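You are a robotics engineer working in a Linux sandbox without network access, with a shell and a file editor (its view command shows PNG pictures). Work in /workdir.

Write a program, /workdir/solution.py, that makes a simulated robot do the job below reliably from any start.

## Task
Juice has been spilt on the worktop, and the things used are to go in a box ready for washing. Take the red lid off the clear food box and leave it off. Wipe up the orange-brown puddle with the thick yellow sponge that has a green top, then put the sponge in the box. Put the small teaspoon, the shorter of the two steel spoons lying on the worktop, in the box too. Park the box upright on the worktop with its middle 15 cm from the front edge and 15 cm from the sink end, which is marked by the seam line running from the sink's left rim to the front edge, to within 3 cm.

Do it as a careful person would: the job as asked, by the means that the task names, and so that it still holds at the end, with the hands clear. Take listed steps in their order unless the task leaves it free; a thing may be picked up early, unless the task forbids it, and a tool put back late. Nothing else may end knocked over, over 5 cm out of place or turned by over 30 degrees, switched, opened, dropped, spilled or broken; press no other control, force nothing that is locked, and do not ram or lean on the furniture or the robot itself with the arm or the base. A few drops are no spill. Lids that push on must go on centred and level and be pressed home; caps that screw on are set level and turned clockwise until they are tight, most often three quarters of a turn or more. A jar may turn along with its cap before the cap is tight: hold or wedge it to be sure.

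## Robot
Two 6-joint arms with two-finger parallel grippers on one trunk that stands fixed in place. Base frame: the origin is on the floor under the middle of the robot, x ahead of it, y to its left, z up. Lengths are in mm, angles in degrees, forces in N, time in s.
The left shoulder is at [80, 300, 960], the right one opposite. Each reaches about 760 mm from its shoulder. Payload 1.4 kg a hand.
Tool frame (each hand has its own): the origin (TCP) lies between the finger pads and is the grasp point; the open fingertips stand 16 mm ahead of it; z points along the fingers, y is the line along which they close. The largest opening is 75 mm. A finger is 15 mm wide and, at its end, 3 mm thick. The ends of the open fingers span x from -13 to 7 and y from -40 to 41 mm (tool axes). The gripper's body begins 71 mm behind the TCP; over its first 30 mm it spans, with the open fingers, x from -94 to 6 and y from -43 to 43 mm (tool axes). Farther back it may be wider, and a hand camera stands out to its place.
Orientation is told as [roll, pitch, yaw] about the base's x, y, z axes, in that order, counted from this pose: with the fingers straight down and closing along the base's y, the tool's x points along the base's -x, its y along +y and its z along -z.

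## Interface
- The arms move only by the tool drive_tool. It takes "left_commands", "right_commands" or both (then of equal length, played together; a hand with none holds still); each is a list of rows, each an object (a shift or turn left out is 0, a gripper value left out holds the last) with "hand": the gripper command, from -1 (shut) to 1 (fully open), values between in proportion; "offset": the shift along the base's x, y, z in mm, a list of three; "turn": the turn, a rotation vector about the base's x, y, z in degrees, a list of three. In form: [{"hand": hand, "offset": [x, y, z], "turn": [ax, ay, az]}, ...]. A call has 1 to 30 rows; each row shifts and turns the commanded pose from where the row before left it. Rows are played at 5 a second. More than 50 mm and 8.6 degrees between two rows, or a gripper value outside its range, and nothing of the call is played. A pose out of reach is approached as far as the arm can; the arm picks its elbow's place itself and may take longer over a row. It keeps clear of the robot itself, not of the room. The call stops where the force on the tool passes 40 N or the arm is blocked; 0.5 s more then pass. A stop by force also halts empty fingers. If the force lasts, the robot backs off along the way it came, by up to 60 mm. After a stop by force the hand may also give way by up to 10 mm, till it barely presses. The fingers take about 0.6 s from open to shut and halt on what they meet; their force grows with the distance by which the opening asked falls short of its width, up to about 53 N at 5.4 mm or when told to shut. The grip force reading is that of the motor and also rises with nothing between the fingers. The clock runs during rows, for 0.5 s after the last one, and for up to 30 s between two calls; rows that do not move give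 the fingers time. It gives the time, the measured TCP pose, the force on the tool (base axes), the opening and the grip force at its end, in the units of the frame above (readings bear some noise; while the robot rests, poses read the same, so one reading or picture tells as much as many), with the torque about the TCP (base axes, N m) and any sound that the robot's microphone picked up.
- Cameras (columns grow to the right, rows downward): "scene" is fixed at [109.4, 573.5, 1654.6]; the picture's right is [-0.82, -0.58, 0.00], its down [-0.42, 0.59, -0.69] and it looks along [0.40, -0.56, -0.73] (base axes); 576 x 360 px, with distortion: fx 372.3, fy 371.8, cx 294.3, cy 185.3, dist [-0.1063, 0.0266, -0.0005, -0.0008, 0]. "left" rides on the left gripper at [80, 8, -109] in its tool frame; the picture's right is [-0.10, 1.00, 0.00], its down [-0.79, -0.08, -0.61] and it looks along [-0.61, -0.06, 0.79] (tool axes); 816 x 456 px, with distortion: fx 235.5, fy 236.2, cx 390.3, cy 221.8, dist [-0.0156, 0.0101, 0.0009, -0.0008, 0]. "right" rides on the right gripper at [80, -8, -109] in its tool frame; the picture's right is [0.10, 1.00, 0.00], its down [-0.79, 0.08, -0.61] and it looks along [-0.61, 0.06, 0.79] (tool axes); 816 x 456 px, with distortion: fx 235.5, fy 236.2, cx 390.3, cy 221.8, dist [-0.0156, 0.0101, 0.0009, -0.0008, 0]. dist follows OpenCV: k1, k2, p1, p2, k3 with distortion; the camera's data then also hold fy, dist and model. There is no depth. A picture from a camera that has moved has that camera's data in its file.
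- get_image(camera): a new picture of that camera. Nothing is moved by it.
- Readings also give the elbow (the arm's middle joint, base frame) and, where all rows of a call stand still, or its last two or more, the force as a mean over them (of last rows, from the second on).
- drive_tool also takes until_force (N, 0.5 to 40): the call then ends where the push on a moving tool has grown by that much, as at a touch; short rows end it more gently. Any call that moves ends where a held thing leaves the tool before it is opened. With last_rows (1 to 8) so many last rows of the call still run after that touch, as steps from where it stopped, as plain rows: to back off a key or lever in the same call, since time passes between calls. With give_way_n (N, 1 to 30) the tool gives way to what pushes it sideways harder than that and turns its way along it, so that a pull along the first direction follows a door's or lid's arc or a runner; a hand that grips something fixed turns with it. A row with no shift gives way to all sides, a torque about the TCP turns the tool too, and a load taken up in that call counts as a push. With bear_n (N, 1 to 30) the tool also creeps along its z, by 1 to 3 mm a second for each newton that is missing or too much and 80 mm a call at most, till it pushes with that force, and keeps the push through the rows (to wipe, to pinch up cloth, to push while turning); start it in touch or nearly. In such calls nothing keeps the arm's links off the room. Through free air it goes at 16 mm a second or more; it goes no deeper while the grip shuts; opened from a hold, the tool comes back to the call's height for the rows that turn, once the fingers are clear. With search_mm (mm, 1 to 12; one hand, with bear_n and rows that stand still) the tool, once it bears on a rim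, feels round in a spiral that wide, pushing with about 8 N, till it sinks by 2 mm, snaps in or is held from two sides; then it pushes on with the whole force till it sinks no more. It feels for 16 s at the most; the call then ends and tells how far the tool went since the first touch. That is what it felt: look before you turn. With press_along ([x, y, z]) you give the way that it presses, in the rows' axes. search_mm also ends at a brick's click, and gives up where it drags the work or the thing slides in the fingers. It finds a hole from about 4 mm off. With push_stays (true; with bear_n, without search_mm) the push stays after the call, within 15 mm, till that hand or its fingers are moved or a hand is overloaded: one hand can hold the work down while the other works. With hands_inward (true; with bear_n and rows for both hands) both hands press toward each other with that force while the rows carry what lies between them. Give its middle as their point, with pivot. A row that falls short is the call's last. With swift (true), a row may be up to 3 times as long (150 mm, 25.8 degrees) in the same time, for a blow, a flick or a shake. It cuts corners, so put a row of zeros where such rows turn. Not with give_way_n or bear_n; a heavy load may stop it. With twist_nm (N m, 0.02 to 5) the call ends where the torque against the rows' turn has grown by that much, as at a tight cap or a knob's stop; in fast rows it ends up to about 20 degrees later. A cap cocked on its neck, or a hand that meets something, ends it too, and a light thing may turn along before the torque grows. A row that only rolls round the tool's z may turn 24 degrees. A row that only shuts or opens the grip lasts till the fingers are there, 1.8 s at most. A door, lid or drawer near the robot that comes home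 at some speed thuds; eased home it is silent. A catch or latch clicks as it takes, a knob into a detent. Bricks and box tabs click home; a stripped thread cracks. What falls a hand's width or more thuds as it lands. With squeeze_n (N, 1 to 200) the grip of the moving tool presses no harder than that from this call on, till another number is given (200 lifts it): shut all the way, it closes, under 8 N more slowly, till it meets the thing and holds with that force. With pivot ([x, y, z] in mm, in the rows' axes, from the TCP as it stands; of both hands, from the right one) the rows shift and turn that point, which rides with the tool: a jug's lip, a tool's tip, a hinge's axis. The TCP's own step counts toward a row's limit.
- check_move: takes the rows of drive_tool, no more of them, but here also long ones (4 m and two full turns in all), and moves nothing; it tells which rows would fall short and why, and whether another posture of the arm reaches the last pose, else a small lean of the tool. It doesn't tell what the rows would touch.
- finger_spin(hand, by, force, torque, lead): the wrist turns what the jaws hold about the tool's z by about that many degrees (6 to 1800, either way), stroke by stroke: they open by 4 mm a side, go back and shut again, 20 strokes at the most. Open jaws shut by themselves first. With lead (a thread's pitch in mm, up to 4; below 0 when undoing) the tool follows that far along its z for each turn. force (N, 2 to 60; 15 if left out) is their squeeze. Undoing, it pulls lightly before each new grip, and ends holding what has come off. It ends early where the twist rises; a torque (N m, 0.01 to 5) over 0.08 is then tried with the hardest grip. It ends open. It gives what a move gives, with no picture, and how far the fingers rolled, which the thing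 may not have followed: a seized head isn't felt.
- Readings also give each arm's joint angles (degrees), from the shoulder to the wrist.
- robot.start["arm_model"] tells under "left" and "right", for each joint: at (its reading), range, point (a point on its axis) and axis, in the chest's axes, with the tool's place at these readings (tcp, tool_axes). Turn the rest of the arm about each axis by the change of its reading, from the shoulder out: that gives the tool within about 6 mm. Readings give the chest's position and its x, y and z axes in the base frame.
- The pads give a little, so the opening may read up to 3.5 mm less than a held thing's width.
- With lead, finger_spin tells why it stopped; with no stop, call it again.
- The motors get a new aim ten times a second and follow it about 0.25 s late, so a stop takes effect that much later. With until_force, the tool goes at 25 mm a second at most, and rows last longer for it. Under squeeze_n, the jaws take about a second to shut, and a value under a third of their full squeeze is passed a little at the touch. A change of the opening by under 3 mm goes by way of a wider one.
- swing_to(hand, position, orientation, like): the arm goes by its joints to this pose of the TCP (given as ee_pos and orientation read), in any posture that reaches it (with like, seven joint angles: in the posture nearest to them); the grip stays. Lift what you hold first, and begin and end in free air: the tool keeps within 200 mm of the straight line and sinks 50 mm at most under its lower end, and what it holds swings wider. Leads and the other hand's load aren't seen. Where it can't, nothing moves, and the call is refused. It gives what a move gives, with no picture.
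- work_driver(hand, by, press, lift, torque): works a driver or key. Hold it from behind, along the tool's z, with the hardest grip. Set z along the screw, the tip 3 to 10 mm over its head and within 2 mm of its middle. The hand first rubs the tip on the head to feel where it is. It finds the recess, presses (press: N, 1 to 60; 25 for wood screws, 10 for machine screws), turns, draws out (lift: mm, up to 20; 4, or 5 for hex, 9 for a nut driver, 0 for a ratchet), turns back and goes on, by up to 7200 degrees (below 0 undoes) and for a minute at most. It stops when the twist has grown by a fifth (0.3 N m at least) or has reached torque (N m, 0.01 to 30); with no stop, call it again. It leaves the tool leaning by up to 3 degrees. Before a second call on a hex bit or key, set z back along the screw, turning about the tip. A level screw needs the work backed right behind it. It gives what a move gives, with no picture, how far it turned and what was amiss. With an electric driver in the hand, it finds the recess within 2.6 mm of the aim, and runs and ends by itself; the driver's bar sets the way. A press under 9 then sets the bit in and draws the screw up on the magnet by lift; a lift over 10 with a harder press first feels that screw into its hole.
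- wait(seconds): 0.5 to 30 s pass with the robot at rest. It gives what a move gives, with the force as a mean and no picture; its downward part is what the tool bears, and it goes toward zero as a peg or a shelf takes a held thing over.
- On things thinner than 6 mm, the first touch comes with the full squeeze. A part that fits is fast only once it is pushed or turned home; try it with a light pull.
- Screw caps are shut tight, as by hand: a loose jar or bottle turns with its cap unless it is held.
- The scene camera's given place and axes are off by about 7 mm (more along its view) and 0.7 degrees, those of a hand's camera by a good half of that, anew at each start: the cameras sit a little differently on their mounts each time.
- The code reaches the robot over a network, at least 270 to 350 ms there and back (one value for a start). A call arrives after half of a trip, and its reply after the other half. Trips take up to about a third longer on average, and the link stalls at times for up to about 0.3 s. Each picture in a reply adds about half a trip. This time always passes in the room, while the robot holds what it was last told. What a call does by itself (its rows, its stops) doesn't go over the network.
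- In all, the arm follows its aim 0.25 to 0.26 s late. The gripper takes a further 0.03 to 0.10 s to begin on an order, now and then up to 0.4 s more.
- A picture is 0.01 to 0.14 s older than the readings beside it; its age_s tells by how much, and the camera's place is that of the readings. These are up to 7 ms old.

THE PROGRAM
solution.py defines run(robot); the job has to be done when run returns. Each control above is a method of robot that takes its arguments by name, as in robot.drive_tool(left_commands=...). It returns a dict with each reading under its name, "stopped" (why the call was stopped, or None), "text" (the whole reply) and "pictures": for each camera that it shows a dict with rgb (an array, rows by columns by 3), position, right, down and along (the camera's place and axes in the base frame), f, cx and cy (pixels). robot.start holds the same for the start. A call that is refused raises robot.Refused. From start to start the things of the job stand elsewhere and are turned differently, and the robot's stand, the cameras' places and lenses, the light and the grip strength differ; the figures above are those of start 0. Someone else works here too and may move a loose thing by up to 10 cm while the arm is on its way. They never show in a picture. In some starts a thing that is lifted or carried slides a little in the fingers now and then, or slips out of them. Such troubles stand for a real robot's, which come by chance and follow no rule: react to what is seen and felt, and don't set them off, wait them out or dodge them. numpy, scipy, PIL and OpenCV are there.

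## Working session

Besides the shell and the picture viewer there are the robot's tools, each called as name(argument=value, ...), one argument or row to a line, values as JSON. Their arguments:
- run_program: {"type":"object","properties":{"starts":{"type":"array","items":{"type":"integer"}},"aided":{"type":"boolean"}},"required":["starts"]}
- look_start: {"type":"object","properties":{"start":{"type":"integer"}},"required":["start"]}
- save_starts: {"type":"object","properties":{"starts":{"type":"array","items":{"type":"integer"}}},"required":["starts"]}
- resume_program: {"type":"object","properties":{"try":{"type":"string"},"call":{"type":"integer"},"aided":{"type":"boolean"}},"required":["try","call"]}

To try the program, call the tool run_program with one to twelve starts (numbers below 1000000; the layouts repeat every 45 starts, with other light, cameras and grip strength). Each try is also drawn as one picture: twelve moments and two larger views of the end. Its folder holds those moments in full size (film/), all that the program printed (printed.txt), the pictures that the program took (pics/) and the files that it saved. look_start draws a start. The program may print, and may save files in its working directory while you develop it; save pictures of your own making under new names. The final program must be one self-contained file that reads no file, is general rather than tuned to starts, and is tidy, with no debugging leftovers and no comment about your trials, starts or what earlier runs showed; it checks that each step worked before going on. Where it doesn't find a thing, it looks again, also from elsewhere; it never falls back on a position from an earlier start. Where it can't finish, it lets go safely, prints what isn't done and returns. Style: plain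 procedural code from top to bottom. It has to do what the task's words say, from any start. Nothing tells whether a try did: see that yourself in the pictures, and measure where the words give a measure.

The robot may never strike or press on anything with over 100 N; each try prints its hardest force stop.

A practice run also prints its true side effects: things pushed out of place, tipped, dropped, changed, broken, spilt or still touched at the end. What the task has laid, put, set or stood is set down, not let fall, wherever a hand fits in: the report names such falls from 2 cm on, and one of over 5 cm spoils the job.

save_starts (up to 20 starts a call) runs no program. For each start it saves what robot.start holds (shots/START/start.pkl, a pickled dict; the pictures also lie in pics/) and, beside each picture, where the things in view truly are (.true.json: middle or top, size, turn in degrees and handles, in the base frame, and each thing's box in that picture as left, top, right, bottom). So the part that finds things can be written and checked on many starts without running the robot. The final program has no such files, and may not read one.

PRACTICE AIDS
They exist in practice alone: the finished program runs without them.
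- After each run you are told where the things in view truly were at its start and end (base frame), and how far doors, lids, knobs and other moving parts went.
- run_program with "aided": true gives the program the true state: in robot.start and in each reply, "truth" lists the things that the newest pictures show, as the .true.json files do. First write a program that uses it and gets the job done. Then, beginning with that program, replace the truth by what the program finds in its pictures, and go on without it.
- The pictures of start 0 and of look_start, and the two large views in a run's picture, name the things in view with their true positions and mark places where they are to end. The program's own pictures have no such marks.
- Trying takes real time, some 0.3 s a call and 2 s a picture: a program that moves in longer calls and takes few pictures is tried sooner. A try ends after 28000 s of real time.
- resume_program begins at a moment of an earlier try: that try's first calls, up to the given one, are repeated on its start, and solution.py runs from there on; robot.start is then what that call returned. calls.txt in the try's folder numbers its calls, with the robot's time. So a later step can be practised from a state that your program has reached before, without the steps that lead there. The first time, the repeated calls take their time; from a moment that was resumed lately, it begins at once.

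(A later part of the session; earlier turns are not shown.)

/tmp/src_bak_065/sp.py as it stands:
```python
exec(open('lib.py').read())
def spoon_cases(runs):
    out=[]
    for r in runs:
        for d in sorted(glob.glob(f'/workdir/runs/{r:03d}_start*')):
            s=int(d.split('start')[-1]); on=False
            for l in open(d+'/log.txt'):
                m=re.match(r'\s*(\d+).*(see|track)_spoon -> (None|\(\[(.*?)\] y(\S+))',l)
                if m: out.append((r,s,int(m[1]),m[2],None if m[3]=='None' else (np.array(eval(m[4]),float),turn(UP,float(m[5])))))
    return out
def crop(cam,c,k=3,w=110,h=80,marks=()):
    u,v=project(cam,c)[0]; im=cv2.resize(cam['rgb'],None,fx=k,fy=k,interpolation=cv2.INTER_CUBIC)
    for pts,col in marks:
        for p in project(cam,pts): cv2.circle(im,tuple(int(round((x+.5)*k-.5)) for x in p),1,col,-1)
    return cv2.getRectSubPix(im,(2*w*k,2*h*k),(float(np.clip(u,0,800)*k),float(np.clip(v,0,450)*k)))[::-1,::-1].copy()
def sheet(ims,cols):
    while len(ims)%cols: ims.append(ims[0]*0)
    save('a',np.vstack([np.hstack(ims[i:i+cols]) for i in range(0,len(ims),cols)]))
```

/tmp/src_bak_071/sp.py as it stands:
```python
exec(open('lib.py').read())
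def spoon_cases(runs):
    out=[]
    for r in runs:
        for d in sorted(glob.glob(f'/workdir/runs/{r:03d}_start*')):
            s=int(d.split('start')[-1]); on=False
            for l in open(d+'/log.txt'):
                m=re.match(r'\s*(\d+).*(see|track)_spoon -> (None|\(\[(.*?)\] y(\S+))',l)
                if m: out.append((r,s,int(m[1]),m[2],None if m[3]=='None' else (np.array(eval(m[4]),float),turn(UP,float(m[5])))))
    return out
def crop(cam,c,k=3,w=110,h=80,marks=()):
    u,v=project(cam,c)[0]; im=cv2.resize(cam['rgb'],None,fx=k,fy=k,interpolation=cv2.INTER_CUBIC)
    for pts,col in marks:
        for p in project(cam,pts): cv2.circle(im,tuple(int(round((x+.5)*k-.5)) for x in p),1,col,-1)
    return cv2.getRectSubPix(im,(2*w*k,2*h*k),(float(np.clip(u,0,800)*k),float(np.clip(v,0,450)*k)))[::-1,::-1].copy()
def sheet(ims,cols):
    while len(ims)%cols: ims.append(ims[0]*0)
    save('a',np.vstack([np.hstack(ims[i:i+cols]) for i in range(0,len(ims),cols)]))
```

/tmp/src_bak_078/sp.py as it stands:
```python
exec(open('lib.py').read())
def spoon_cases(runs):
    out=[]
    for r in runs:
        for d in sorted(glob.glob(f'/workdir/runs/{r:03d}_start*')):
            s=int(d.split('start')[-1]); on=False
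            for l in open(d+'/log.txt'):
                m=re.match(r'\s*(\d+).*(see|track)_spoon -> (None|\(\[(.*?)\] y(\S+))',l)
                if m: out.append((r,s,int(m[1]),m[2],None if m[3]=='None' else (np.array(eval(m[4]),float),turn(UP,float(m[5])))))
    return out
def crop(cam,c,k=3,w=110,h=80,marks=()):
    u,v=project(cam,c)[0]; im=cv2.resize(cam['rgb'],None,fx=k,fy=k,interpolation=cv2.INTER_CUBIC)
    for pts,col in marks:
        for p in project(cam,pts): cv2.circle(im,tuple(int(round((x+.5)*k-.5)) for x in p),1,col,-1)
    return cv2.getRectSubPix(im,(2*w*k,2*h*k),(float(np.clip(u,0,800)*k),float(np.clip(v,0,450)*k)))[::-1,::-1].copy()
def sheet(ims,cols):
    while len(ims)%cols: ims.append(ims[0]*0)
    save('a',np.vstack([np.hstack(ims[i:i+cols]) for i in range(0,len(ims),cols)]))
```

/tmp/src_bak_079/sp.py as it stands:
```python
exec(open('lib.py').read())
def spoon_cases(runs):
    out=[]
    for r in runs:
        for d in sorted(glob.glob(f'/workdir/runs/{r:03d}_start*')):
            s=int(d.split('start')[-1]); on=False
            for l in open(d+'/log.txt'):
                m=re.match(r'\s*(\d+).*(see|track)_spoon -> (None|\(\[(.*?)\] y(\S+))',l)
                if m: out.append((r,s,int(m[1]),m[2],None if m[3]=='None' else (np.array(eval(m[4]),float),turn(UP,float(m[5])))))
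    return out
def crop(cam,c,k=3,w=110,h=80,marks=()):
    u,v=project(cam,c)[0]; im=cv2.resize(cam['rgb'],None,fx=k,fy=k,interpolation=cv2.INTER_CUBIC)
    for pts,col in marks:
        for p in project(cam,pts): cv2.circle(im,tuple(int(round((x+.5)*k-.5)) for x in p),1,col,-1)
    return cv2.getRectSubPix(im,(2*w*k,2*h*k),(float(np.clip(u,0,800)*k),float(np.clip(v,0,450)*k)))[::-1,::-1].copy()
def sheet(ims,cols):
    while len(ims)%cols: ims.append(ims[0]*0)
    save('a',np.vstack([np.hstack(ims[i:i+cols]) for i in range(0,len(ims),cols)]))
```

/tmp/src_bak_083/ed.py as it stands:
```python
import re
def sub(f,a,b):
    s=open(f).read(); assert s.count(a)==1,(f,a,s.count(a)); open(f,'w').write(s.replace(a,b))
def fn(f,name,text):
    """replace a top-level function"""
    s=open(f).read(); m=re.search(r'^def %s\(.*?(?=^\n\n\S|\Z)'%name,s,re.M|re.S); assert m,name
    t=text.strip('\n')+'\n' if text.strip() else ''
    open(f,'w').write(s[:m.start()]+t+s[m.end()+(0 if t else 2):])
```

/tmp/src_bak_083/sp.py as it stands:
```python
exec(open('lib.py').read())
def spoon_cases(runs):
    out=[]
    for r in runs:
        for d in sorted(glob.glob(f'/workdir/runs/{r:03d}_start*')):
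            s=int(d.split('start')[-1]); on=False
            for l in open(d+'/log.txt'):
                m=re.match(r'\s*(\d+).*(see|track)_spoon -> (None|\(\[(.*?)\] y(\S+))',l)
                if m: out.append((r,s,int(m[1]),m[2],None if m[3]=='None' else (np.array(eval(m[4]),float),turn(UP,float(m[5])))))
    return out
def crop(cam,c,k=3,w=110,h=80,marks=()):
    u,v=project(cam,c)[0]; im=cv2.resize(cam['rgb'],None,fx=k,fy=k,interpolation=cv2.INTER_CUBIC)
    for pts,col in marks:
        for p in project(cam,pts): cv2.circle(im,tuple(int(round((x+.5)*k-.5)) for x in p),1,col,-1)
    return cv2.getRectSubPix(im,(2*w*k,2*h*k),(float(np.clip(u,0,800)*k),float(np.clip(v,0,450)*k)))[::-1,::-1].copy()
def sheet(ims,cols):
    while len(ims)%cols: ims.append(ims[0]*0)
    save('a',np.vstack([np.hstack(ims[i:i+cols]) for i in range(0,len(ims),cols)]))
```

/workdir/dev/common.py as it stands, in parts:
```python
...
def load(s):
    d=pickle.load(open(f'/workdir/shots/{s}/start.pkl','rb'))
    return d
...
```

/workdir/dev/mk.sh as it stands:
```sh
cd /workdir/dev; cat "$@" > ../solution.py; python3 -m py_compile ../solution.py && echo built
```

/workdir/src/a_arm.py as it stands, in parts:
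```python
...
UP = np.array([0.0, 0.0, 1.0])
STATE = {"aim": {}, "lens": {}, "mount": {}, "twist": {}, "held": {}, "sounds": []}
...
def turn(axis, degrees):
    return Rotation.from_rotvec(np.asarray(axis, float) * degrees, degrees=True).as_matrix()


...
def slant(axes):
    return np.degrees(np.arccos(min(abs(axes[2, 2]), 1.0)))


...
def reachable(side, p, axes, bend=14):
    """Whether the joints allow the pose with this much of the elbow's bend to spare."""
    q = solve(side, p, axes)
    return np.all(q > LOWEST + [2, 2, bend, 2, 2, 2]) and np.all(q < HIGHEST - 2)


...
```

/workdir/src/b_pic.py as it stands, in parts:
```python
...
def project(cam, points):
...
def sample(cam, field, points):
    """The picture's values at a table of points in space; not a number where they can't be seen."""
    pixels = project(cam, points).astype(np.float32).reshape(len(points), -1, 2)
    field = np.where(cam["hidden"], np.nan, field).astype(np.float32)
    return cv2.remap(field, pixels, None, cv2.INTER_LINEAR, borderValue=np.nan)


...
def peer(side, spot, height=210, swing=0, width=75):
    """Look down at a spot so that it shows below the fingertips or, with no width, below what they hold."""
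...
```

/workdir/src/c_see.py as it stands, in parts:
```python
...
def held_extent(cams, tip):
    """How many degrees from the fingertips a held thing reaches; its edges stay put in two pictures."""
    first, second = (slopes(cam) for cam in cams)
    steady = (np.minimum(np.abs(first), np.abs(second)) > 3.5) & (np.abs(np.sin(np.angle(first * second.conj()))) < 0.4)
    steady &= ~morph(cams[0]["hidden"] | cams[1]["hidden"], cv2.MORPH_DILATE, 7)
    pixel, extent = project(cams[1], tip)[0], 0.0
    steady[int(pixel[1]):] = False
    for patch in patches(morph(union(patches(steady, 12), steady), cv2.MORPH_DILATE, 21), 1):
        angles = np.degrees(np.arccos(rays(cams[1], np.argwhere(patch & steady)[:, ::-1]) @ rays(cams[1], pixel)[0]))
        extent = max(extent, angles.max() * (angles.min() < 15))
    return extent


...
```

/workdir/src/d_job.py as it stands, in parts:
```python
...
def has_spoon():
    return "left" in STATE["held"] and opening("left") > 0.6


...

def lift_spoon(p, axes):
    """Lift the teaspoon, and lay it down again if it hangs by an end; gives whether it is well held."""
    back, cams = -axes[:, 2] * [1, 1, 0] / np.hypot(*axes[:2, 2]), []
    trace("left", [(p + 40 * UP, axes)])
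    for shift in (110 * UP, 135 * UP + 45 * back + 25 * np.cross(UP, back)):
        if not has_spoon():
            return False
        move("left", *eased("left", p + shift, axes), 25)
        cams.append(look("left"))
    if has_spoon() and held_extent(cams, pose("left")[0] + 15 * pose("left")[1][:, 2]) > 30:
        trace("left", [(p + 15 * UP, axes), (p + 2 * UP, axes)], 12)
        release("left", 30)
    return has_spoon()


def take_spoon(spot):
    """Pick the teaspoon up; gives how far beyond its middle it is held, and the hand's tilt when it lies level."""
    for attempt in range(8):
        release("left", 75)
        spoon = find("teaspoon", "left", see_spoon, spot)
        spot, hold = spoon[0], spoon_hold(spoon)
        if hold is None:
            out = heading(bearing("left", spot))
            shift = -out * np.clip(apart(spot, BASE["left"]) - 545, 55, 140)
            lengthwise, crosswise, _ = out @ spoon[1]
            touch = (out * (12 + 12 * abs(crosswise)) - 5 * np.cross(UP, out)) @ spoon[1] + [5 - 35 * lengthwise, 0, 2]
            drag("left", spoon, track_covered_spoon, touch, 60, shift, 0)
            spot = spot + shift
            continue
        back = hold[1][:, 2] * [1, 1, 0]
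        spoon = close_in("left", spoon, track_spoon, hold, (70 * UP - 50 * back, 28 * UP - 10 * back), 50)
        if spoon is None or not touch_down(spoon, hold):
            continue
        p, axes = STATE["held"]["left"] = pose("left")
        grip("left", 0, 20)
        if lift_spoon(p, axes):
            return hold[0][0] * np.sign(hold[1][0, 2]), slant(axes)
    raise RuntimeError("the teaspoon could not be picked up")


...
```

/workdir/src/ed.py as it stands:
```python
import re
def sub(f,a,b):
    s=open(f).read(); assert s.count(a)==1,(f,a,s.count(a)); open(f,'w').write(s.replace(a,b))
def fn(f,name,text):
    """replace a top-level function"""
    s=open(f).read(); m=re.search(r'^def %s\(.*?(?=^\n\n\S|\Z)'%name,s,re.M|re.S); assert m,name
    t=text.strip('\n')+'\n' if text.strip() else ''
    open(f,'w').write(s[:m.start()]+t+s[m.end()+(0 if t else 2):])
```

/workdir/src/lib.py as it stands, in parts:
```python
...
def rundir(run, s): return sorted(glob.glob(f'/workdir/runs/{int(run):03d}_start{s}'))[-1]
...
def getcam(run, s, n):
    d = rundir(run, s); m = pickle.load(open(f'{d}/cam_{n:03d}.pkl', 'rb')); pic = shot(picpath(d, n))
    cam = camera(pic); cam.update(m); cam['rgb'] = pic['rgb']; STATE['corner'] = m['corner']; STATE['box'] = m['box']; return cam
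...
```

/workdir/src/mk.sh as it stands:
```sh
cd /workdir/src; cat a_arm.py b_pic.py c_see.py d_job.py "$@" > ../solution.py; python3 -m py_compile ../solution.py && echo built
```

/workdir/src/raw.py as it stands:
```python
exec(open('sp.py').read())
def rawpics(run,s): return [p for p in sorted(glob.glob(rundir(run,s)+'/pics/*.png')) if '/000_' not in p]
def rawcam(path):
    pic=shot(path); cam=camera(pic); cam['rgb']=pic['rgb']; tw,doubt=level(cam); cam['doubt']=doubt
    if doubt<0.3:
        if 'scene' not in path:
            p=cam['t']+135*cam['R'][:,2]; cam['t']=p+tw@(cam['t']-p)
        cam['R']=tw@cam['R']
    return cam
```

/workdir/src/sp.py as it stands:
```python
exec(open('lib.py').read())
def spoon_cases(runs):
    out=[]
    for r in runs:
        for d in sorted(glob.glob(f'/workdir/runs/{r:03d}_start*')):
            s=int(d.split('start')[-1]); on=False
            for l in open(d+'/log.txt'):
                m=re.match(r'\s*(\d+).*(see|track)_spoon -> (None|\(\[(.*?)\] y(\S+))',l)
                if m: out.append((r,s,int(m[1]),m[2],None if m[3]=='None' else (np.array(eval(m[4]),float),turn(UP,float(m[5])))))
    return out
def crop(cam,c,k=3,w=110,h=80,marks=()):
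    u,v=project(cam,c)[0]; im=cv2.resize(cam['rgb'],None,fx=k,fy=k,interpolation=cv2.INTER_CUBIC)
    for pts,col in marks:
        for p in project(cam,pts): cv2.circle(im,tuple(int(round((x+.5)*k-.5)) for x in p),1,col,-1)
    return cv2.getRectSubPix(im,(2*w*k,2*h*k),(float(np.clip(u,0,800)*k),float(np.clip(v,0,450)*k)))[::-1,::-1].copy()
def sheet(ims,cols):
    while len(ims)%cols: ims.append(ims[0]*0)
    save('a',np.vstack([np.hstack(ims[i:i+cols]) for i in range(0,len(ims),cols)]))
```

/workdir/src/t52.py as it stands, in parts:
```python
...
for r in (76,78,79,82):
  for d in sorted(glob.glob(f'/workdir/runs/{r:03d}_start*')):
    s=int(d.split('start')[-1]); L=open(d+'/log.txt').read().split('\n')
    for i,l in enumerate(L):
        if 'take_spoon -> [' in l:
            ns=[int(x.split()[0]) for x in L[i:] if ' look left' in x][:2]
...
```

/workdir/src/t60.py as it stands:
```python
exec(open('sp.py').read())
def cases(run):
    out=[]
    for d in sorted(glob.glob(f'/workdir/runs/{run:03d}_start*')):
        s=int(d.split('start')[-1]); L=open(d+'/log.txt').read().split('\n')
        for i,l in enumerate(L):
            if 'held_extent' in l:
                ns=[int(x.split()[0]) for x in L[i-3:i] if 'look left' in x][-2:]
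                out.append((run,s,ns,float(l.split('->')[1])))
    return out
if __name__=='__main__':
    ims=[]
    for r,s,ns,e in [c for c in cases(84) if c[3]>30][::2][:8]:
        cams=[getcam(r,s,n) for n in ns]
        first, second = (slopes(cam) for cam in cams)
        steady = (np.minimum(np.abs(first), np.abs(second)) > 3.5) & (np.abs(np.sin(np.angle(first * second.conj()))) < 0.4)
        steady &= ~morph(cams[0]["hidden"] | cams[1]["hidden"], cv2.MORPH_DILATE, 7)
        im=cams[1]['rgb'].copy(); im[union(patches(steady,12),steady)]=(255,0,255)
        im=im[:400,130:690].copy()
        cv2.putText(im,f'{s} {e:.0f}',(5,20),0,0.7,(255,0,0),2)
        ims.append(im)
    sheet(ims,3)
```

```bash
cd /workdir/src; cat > t61.py <<'E'
exec(open('sp.py').read())
ims=[]
for n in (192,194,198,200,202,206,208,210,212):
    c=getcam(84,2147,n); im=c['rgb'].copy()
    for p in project(c,[[419,149,905]]): cv2.circle(im,tuple(int(x) for x in p),40,(255,0,255),1)
    im=im[::-1,::-1][:, 130:690].copy(); cv2.putText(im,f'{n}',(5,20),0,0.7,(255,0,0),2)
    ims.append(im)
sheet(ims,3)
E
python3 t61.py; grep -n "teasp" ../runs/084_start2147/log.txt | head; grep -i "teaspoon" ../runs/084_start2147/*.txt | head -5 | cut -c1-300
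```

```text
1:  2     3 look right [390, -231, 1029]  lid[520, 0, 959] y0.0 t0 food [520, 0, 930] y0.0 t0 spong[614, -211, 916] y t teasp[419, 145, 907] y-9.0 t0
3:  4     5 look right [377, -225, 1048]  lid[520, 0, 959] y0.0 t0 food [520, 0, 930] y0.0 t0 spong[614, -211, 916] y t teasp[419, 145, 907] y-9.0 t0
5:  6     8 look right [380, -244, 1049]  lid[520, 0, 959] y0.0 t0 food [520, 0, 930] y0.0 t0 spong[614, -211, 916] y t teasp[419, 145, 907] y-9.0 t0
7:  8    10 look right [279, -233, 1029]  lid[520, 0, 959] y0.0 t0 food [520, 0, 930] y0.0 t0 spong[614, -211, 916] y t teasp[419, 145, 907] y-9.0 t0
9: 10    12 look right [427, -163, 1031]  lid[520, 0, 959] y0.0 t0 food [520, 0, 930] y0.0 t0 spong[614, -211, 916] y t teasp[419, 145, 907] y-9.0 t0
13: 12    14   look left [380, 442, 1031]  lid[520, 0, 959] y0.0 t0 food [520, 0, 930] y0.0 t0 spong[614, -211, 916] y t teasp[419, 145, 907] y-9.0 t0
16: 15    20   look left [460, 52, 1066]  lid[520, 0, 959] y0.0 t0 food [520, 0, 930] y0.0 t0 spong[614, -211, 916] y t teasp[419, 145, 907] y-9.0 t0
21: 18    25       look left [458, 125, 1012]  lid[520, 0, 959] y0.0 t0 food [520, 0, 930] y0.0 t0 spong[614, -211, 916] y t teasp[419, 145, 907] y-9.0 t0
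23: 21    29       look left [484, 90, 962]  lid[520, 0, 959] y0.0 t0 food [520, 0, 930] y0.0 t0 spong[614, -211, 916] y t teasp[419, 145, 907] y-9.0 t0
25: 23    30       look left [494, 67, 955]  lid[520, 0, 959] y0.0 t0 food [520, 0, 930] y0.0 t0 spong[614, -211, 916] y t teasp[419, 145, 907] y-9.0 t0
../runs/084_start2147/log.txt:206   324     confirm_teaspoon -> None
../runs/084_start2147/printed.txt:Stopped: the teaspoon was not found
../runs/084_start2147/printed.txt:Not done: put the teaspoon in the box; park the box
```

View /workdir/v/a.png

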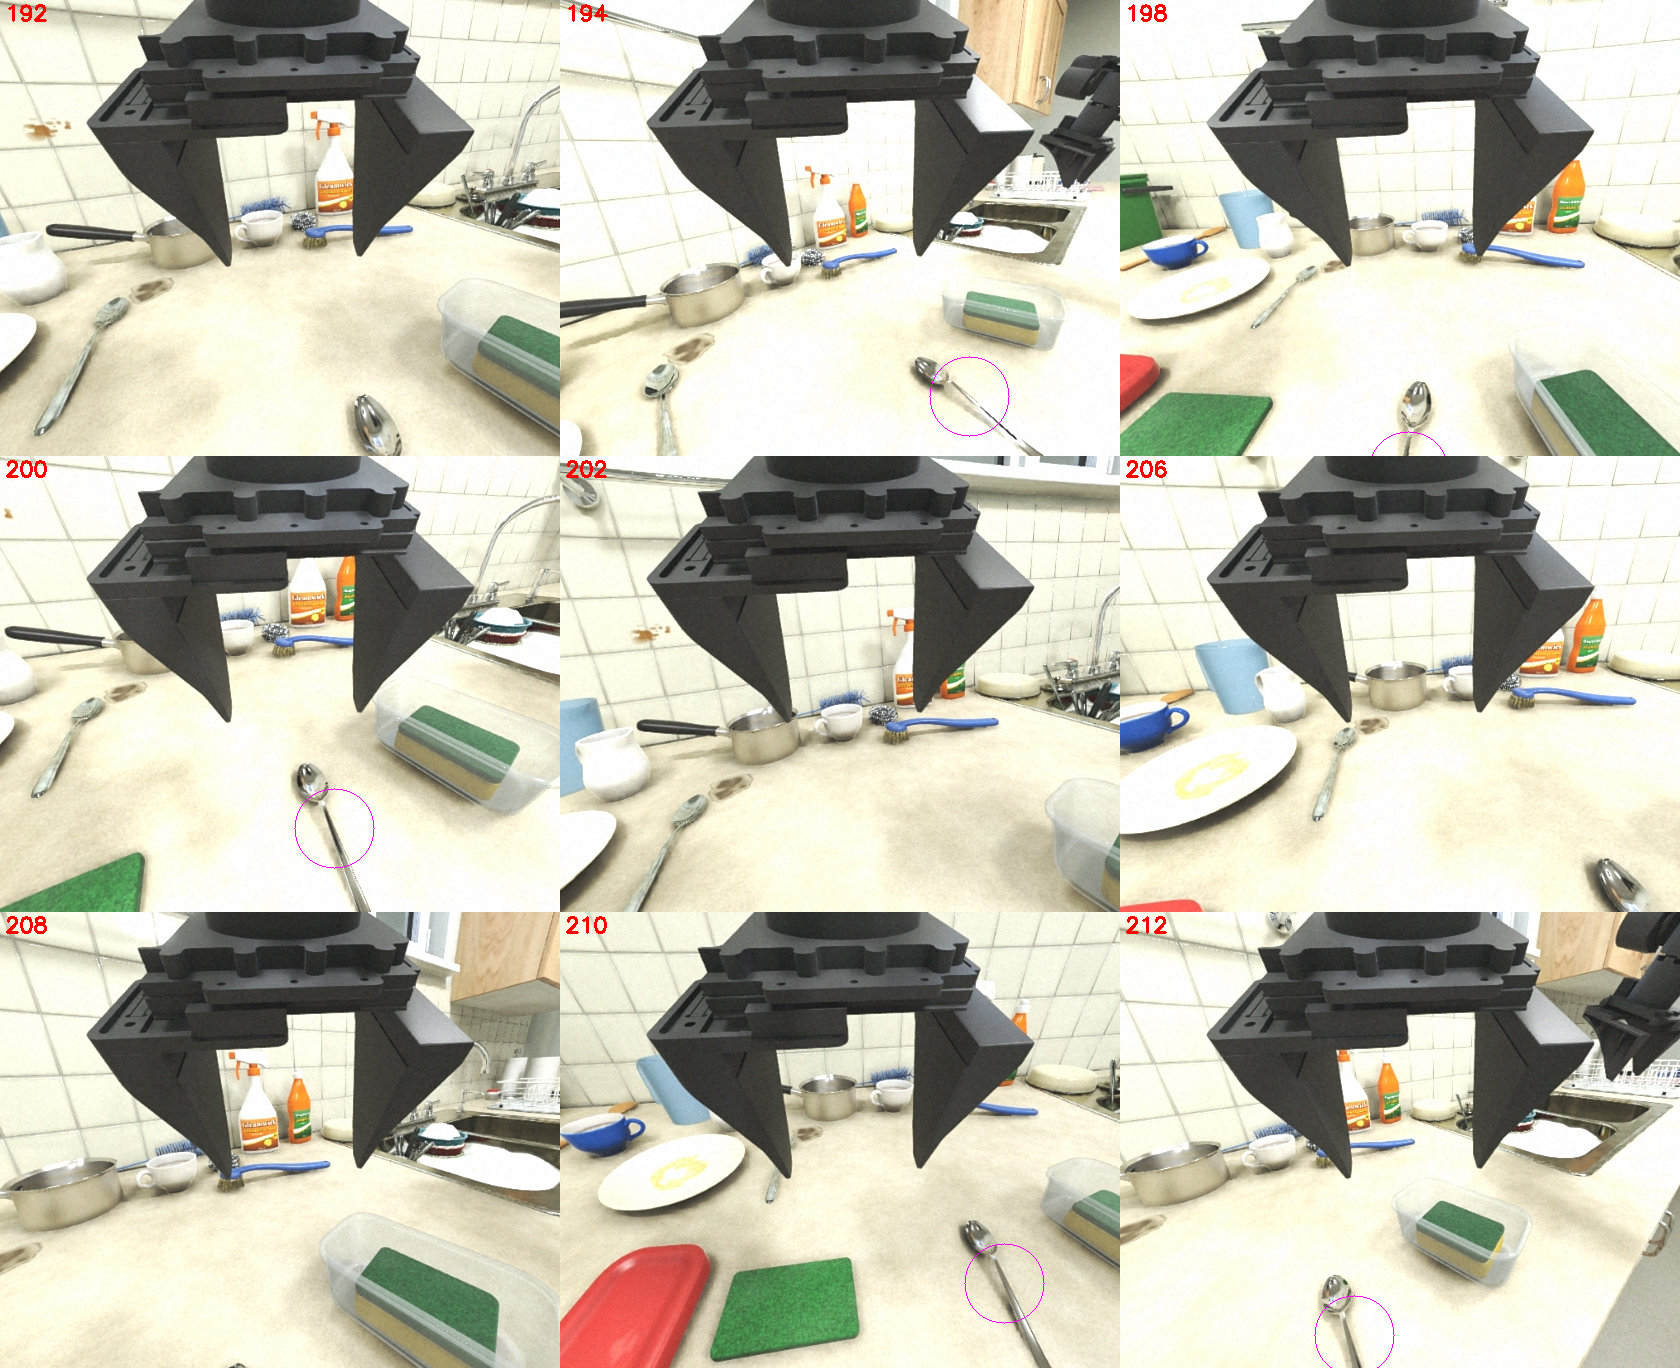

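```bash
cd /workdir/src; grep -n "^def peer" -B32 -A28 b_pic.py; grep -n "^def in_view" -A10 b_pic.py; grep -n "find(" d_job.py
```

```text
166-        stiffness = slope.T @ (weight[:, None] * slope) + np.eye(3) / 0.05 ** 2
167-        pull = slope.T @ (weight * error) + Rotation.from_matrix(twist).as_rotvec() / 0.05 ** 2
168-        twist = Rotation.from_rotvec(-np.linalg.solve(stiffness, pull)).as_matrix() @ twist
169-    return twist, np.degrees(np.linalg.eigvalsh(stiffness).min() ** -0.5)
170-
171-
172-def steady_picture(name):
173-    """A picture from a camera that stands where the arm's last reading has it; a stretched arm swings for a while."""
174-    for attempt in range(5):
175-        picture = STATE["robot"].get_image(camera=name)["pictures"][name]
176-        if name == "scene":
177-            break
178-        p, axes = read_pose(name)
179-        if np.linalg.norm(p + axes @ STATE["lens"][name] - picture["position"]) < 3:
180-            break
181-        STATE["reply"] = STATE["robot"].wait(seconds=0.5)
182-    return picture
183-
184-
185-def look(name):
186-    """A new picture with its camera's place, set right by the room's straight lines."""
187-    cam = camera(steady_picture(name))
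188-    twist, doubt = level(cam)
189-    if doubt < 0.3:
190-        STATE["twist"][name] = twist
191-    if name != "scene":
192-        p, axes = read_pose(name)
193-        cam["t"] = p + STATE["twist"][name] @ (cam["t"] + axes @ STATE["mount"][name] - p)
194-    cam["R"] = STATE["twist"][name] @ cam["R"]
195-    return cam
196-
197-
198:def peer(side, spot, height=210, swing=0, width=75):
199-    """Look down at a spot so that it shows below the fingertips or, with no width, below what they hold."""
200-    azimuth, views = bearing(side, spot) + swing, []
201-    for lower in (0, 25, 50):
202-        for tilt in range(15, 70, 5):
203-            axes, sight = hand_axes(azimuth, tilt), hand_axes(azimuth, tilt + (14 if width else 5))[:, 2]
204-            p = np.r_[spot[:2], TOP] + sight * (height - lower) / sight[2] - axes @ LENS
205-            views.append((np.r_[p[:2], max(p[2], CLEAR)], axes))
206-    views = [view for view in views if (view[0] - BASE[side]) @ heading(bearing(side, spot)) > 220]
207-    if views:
208-        travel(side, *next((view for view in views if reachable(side, *view, 30)), views[0]), width)
209-    return look(side)
210-
211-
212-# ---------------------------------------------------------------- fitting shapes
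213-
214-def ring(length, width, radius, z):
215-    """Points round a level rectangle with rounded corners."""
216-    angle = np.radians(np.linspace(0, 90, 6) + 90 * np.arange(4)[:, None]).ravel()
217-    corners = np.repeat([(1, 1), (-1, 1), (-1, -1), (1, -1)], 6, axis=0) * [length / 2 - radius, width / 2 - radius]
218-    return np.c_[corners + radius * np.c_[np.cos(angle), np.sin(angle)], np.full(24, z)]
219-
220-
221-def rim(*size):
222-    """Closely spaced points round a ring, with their outward normals."""
223-    points = ring(*size)
224-    sides = zip(points, np.roll(points, -1, 0))
225-    points = np.vstack([np.linspace(a, b, 1 + int(apart(a, b) / 9), endpoint=False) for a, b in sides])
226-    normals = np.cross(np.roll(points, -1, 0) - np.roll(points, 1, 0), UP)
92:def in_view(cam, shape, place):
93-    """Whether nearly all of a thing at this place would show in the picture."""
94-    return place is not None and np.isnan(sample(cam, cam["grey"], shape @ place[1].T + place[0])).mean() < 0.12
95-
96-
97-def slopes(cam):
98-    """The picture's sharp edges as complex numbers, in units of its grain; soft shadows are left out."""
99-    grey = np.log(cam["grey"] + 30)
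100-    grey -= cv2.GaussianBlur(grey, (0, 0), 1.5)
101-    slope = cv2.Sobel(grey, -1, 1, 0) + 1j * cv2.Sobel(grey, -1, 0, 1)
102-    return slope / np.median(np.abs(slope[~cam["hidden"]]))
238:    room = find("room for the lid", "left", see_room_for_lid, corner + [105, 770, 0])
245:        lid = STATE["lid"] = find("lid", "left", see_lid, spot)
274:    centre, axes = find("box", side, see_box, STATE["box"][0], width)
380:        sponge = find("sponge", "right", see_sponge, spot)
516:        spoon = find("teaspoon", "left", see_spoon, spot)
592:        STATE["corner"] = find("seam", "right", see_marks, np.array([400.0, -230.0]))
593:        puddle = find("puddle", "right", see_puddle, STATE["corner"] + [170, 170, 0])
```

```bash
cd /workdir/src; cat > t62.py <<'E'
exec(open('sp.py').read())
cam0=getcam(84,2147,192); corner=STATE['corner']; print(corner)
M=np.array([[-0.10,1,0],[-.79,-.08,-.61],[-.61,-.06,.79]]).T
got={}
def travel(side,p,axes,width): got['v']=(p,axes)
def look(side):
    p,axes=got['v']; c=dict(cam0); c['R']=axes@M; c['t']=p+axes@[80,8,-109]; return c
import pickle
st,_=pickle.load(open(glob.glob(rundir(84,2147)+'/st_*take_spoon.pkl')[0],'rb')); STATE.update(st)
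STATE['reply']={'left_joint angles':[0,7.8,0,118,53,90,0]}
xs=np.arange(20,440,20); ys=np.arange(200,720,20)
spot=corner+[290,490,0]
def cover(shift,h,sw):
    c=peer('left',spot[:2]+shift,h,sw)
    out=np.zeros((len(xs),len(ys),4),bool)
    for i,x in enumerate(xs):
        for j,y in enumerate(ys):
            for k in range(4):
                pts=np.array([[-80,0,3],[-40,0,3],[0,0,5],[40,0,5],[80,0,5],[50,20,5],[50,-20,5]])@turn(UP,45*k).T+corner+[x,y,0]
                out[i,j,k]=not np.isnan(sample(c,c['grey'],pts)).any() and np.linalg.norm(c['t']-pts[2])<380
    print(shift,h,sw,got['v'][0],slant(got['v'][1]),reachable('left',*got['v'],30),out.mean().round(2)); return out
views = [((0, 0), 210, 0), ((0, 0), 260, -25), ((0, 0), 260, 25), ((-110, 0), 210, 0), ((90, 0), 210, 0),
             ((0, 120), 210, 0), ((0, -120), 210, 0), ((-100, 120), 240, 0), ((-100, -120), 240, 0)]
C=sum(cover(*v).astype(int) for v in views)
def show(C):
    for i,x in list(enumerate(xs))[::-1]: print('%3d'%x,''.join(str(min(9,c)) for c in C[i].min(1)[::-1]))
show(C)
extra=[((-200,0),240,0),((-200,140),240,0),((-200,-140),240,0),((-250,0),240,0)]
C=C+sum(cover(*v).astype(int) for v in extra[:3]); show(C); show(cover(*extra[0]).astype(int))
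E
python3 t62.py; python3 - <<'E'
import json,glob
o=set()
for f in glob.glob('/workdir/shots/*/pics/*scene*.true.json')+glob.glob('/workdir/shots/*/*scene*.true.json'):
    T=json.load(open(f)); T=T if isinstance(T,list) else T.get('things',T)
    d={t['name']:t for t in T}
    if 'teaspoon' in d and 'food box' in d:
        b=d['food box']['centre']; t=d['teaspoon']['centre']; o.add((int(t[0]-b[0]+235),int(t[1]-b[1]+320)))
print(sorted(o))
E
```

```text
[ 283. -324.  900.]
(0, 0) 210 0 [ 496.6  186.  1055.6] 29.999999999999993 True 0.27
(0, 0) 260 -25 [ 441.3  275.1 1116.6] 34.999999999999986 True 0.1
(0, 0) 260 25 [ 433.   140.4 1091.6] 34.999999999999986 True 0.16
(-110, 0) 210 0 [ 435.3  175.2 1034.9] 20.00000000000001 True 0.29
(90, 0) 210 0 [ 509.1  200.2 1077.9] 40.00000000000001 True 0.17
(0, 120) 210 0 [ 494.   288.2 1055.6] 30.000000000000004 True 0.21
(0, -120) 210 0 [ 471.3   96.4 1066.6] 34.999999999999964 True 0.23
(-100, 120) 240 0 [ 423.6  287.7 1064.9] 20.000000000000032 True 0.22
(-100, -120) 240 0 [ 408.5   85.7 1075. ] 24.99999999999999 True 0.25
420 00000000000000000000000000
400 01133333122220000000000000
380 23333334444333310000000000
360 22233334444443332110000000
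340 22343333344444433311000000
320 12344443356667643221110000
300 22333446654567665432111000
280 22333346565556666434211100
260 12223445457545554533321100
240 01133344345445534332321110
220 11221223333443242222332101
200 11111112333333222212232000
180 11111111122332222112222100
160 00000000111222111212222110
140 00000000000112111011112210
120 00000000000000000011111101
100 00000000000000000000111100
 80 00000000000000000000000000
 60 00000000000000000000000000
 40 00000000000000000000000000
 20 00000000000000000000000000
(-200, 0) 240 0 [ 347.7  176.8 1055.4] 15.000000000000043 True 0.28
(-200, 140) 240 0 [ 345.5  305.5 1055.4] 14.99999999999997 True 0.21
(-200, -140) 240 0 [ 335.8   58.6 1064.9] 20.00000000000001 True 0.24
420 00000000000000000000000000
400 01133333122220000000000000
380 23333334444333310000000000
360 22233334444443332110000000
340 22343333344444433311000000
320 12344443356667643221110000
300 22333446654567665432111000
280 22333346565556666434211100
260 12224445468656664533321100
240 11355454356567644432321110
220 22343443344665463232332101
200 22333324334455444322332000
180 11233312133545444312333100
160 01222222213455433323333210
140 11111222212334442122223310
120 11111122222122322122322211
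100 11111111221212111112322210
 80 01111111112111112211221110
 60 00000000000111111212221000
 40 00000000000000111111212111
 20 00000000000000011010212011
(-200, 0) 240 0 [ 347.7  176.8 1055.4] 15.000000000000043 True 0.28
420 00000000000000000000000000
400 00000000000000000000000000
380 00000000000000000000000000
360 00000000000000000000000000
340 00000000000000000000000000
320 00000000000000000000000000
300 00000000000000000000000000
280 00000000000000000000000000
260 00001000000000000000000000
240 00111000000000000000000000
220 00011100000001100000000000
200 00011101000001100000000000
180 00011101000101000000000000
160 00011111101111000000000000
140 00000111111111110000000000
120 00000011111111100000000000
100 00000000111111100000000000
 80 00000000001111111100110000
 60 00000000000011111101110000
 40 00000000000000101000101000
 20 00000000000000010000101000
[(134, 465), (160, 462), (164, 434), (167, 426), (173, 537), (194, 572), (199, 527), (210, 472), (212, 516), (224, 528), (225, 411), (226, 430), (231, 561), (232, 504), (234, 555), (238, 455), (247, 503), (250, 544), (267, 543), (269, 470), (272, 468), (298, 543), (310, 493), (315, 586), (330, 509), (333, 559), (341, 523), (343, 479), (343, 490), (343, 560), (344, 464), (345, 442), (351, 498), (353, 468), (356, 542), (357, 433), (357, 519), (358, 456), (370, 544), (372, 486), (379, 519), (393, 480), (399, 430), (400, 444), (409, 447)]
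```

```bash
cd /workdir/src; python3 - <<'E'
from ed import *
sub('c_see.py','''    views = [((0, 0), 210, 0), ((0, 0), 260, -25), ((0, 0), 260, 25), ((-110, 0), 210, 0), ((90, 0), 210, 0),
             ((0, 120), 210, 0), ((0, -120), 210, 0), ((-100, 120), 240, 0), ((-100, -120), 240, 0)]
''','''    views = [((0, 0), 210, 0), ((0, 0), 260, -25), ((0, 0), 260, 25), ((-150, 0), 230, 0), ((90, 0), 210, 0),
             ((0, 120), 210, 0), ((0, -120), 210, 0), ((-120, 120), 240, 0), ((-120, -120), 240, 0),
             ((-230, 0), 240, 0), ((-220, 140), 240, 0), ((-220, -140), 240, 0), ((-80, 0), 210, 0)]
''')
sub('c_see.py','''    pixel, extent = project(cams[1], tip)[0], 0.0
    steady[int(pixel[1]):] = False
''','''    pixel, extent = project(cams[1], tip)[0], 0.0
    rows, columns = np.indices(steady.shape)
    steady &= np.abs(columns - pixel[0]) < 10 + 0.55 * (pixel[1] - rows)
''')
E
sed -i 's/^views = .*/views = [((0, 0), 210, 0), ((0, 0), 260, -25), ((0, 0), 260, 25), ((-150, 0), 230, 0), ((90, 0), 210, 0),((-230, 0), 240, 0), ((-220, 140), 240, 0), ((-220, -140), 240, 0), ((-80, 0), 210, 0),/; s/((-100, 120), 240, 0), ((-100, -120), 240, 0)\]/((-120, 120), 240, 0), ((-120, -120), 240, 0)]/; /^extra/,$d; s/<380/<430/; s/np.arange(20,440,20)/np.arange(20,500,20)/' t62.py; python3 t62.py
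cat > t63.py <<'E'
exec(open('raw.py').read())
src=open('t60.py').read(); exec(src[src.index('def cases'):src.index('if __name__')])
M=np.array([[-0.10,1,0],[-.79,-.08,-.61],[-.61,-.06,.79]]).T
def tip(cam):
    axes=cam['R']@np.linalg.inv(M); p=cam['t']-axes@[80,8,-109]; return p+15*axes[:,2]
print([(s,int(e),int(held_extent(c:=[getcam(r,s,n) for n in ns],tip(c[1])))) for r,s,ns,e in cases(84)])
a=[]
for r in (76,78,79,82):
  for d in sorted(glob.glob(f'/workdir/runs/{r:03d}_start*')):
    s=int(d.split('start')[-1]); L=open(d+'/log.txt').read().split('\n')
    for i,l in enumerate(L):
        if 'take_spoon -> [' in l:
            ns=[int(x.split()[0]) for x in L[i:] if ' look left' in x][:2]
            cams=[getcam(r,s,n) for n in ns]; a.append((int(held_extent(cams,tip(cams[1]))),s))
print(sorted(a))
P={int(p.split('/')[-1][:3]):p for p in rawpics(83,1081)}
cams=[rawcam(P[n]) for n in (294,296)]; print('1081',held_extent(cams,tip(cams[1])))
E
python3 t63.py
```

```text
[ 283. -324.  900.]
(0, 0) 210 0 [ 496.6  186.  1055.6] 29.999999999999993 True 0.37
(0, 0) 260 -25 [ 441.3  275.1 1116.6] 34.999999999999986 True 0.2
(0, 0) 260 25 [ 433.   140.4 1091.6] 34.999999999999986 True 0.27
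(-150, 0) 230 0 [ 402.4  173.6 1045.4] 15.000000000000018 True 0.33
(90, 0) 210 0 [ 509.1  200.2 1077.9] 40.00000000000001 True 0.27
(-230, 0) 240 0 [ 318.1  177.8 1055.4] 15.000000000000018 True 0.29
(-220, 140) 240 0 [ 325.5  305.4 1055.4] 14.99999999999997 True 0.25
(-220, -140) 240 0 [ 316.9   59.8 1064.9] 19.999999999999975 True 0.26
(-80, 0) 210 0 [ 465.1  174.6 1034.9] 20.00000000000001 True 0.33
(0, 120) 210 0 [ 494.   288.2 1055.6] 30.000000000000004 True 0.28
(0, -120) 210 0 [ 471.3   96.4 1066.6] 34.999999999999964 True 0.31
(-120, 120) 240 0 [ 403.6  287.8 1064.9] 20.000000000000032 True 0.26
(-120, -120) 240 0 [ 389.4   87.1 1075. ] 24.99999999999999 True 0.31
480 00000000000000000000000000
460 00132222111120000000000000
440 22233233333333321000000000
420 24333233333443433210000000
400 35454334333434443321100000
380 45554445445555653322111000
360 33654568676657775433211100
340 33466667677767777643331110
320 23466556678787776543333111
300 23555566666798876654333211
280 34677567667889977455434321
260 44566555567878986653333431
240 32455354566678887642343332
220 23454433446577787543434433
200 22344343235677785424333532
180 11333422234456766423332343
160 11233313223455665532434443
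140 01222212223445455543334334
120 11112222202344444433333332
100 11111122222123343333323223
 80 11111111222211122223323222
 60 01111111112111102321322331
 40 00000000001111111211222221
 20 00000000000001110112222222
[(1001, 13, 10), (1081, 23, 15), (1097, 37, 13), (1097, 39, 38), (1097, 38, 18), (1097, 20, 19), (2003, 45, 15), (2003, 46, 15), (2003, 33, 18), (2003, 33, 17), (2003, 33, 18), (2003, 34, 18), (2003, 34, 21), (2019, 35, 35), (2019, 29, 28), (2051, 19, 7), (2067, 34, 16), (2067, 49, 14), (2067, 52, 21), (2067, 23, 0), (2083, 39, 9), (2083, 15, 9), (2099, 57, 23), (2099, 35, 9), (2099, 58, 25), (2099, 24, 24), (2131, 22, 22), (2179, 23, 23)]
[(0, 106), (0, 110), (0, 114), (0, 131), (0, 152), (0, 198), (0, 199), (0, 207), (0, 210), (0, 235), (0, 263), (0, 267), (8, 125), (13, 95), (13, 104), (13, 206), (14, 118), (14, 205), (14, 262), (15, 96), (15, 142), (15, 156), (15, 258), (16, 103), (17, 114), (17, 135), (17, 144), (18, 254), (18, 259), (19, 94), (19, 105), (20, 105), (20, 143), (20, 147), (21, 137), (21, 261), (22, 202), (22, 203), (22, 236), (22, 265), (23, 181), (23, 257), (24, 121), (29, 264)]
1081 35.48364421396712
```

```bash
cd /workdir/src; python3 - <<'E'
from ed import *
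sub('d_job.py','def lift_spoon(p, axes):','def lift_spoon(p, axes, choosy):')
sub('d_job.py','    if has_spoon() and held_extent(','    if choosy and has_spoon() and held_extent(')
sub('d_job.py','if lift_spoon(p, axes):','if lift_spoon(p, axes, attempt < 5):')
E
sh mk.sh; awk 'length>120' ../solution.py; wc ../solution.py; cp -r /workdir/src /tmp/src_bak_085; python3 -c "
print([(s,s%45) for s in (3002,3011,3047,3092,3013,3058,3023,3029,3035,3041,3052,3064)])"
```

```text
built
 1495  9301 69280 ../solution.py
[(3002, 32), (3011, 41), (3047, 32), (3092, 32), (3013, 43), (3058, 43), (3023, 8), (3029, 14), (3035, 20), (3041, 26), (3052, 37), (3064, 4)]
```

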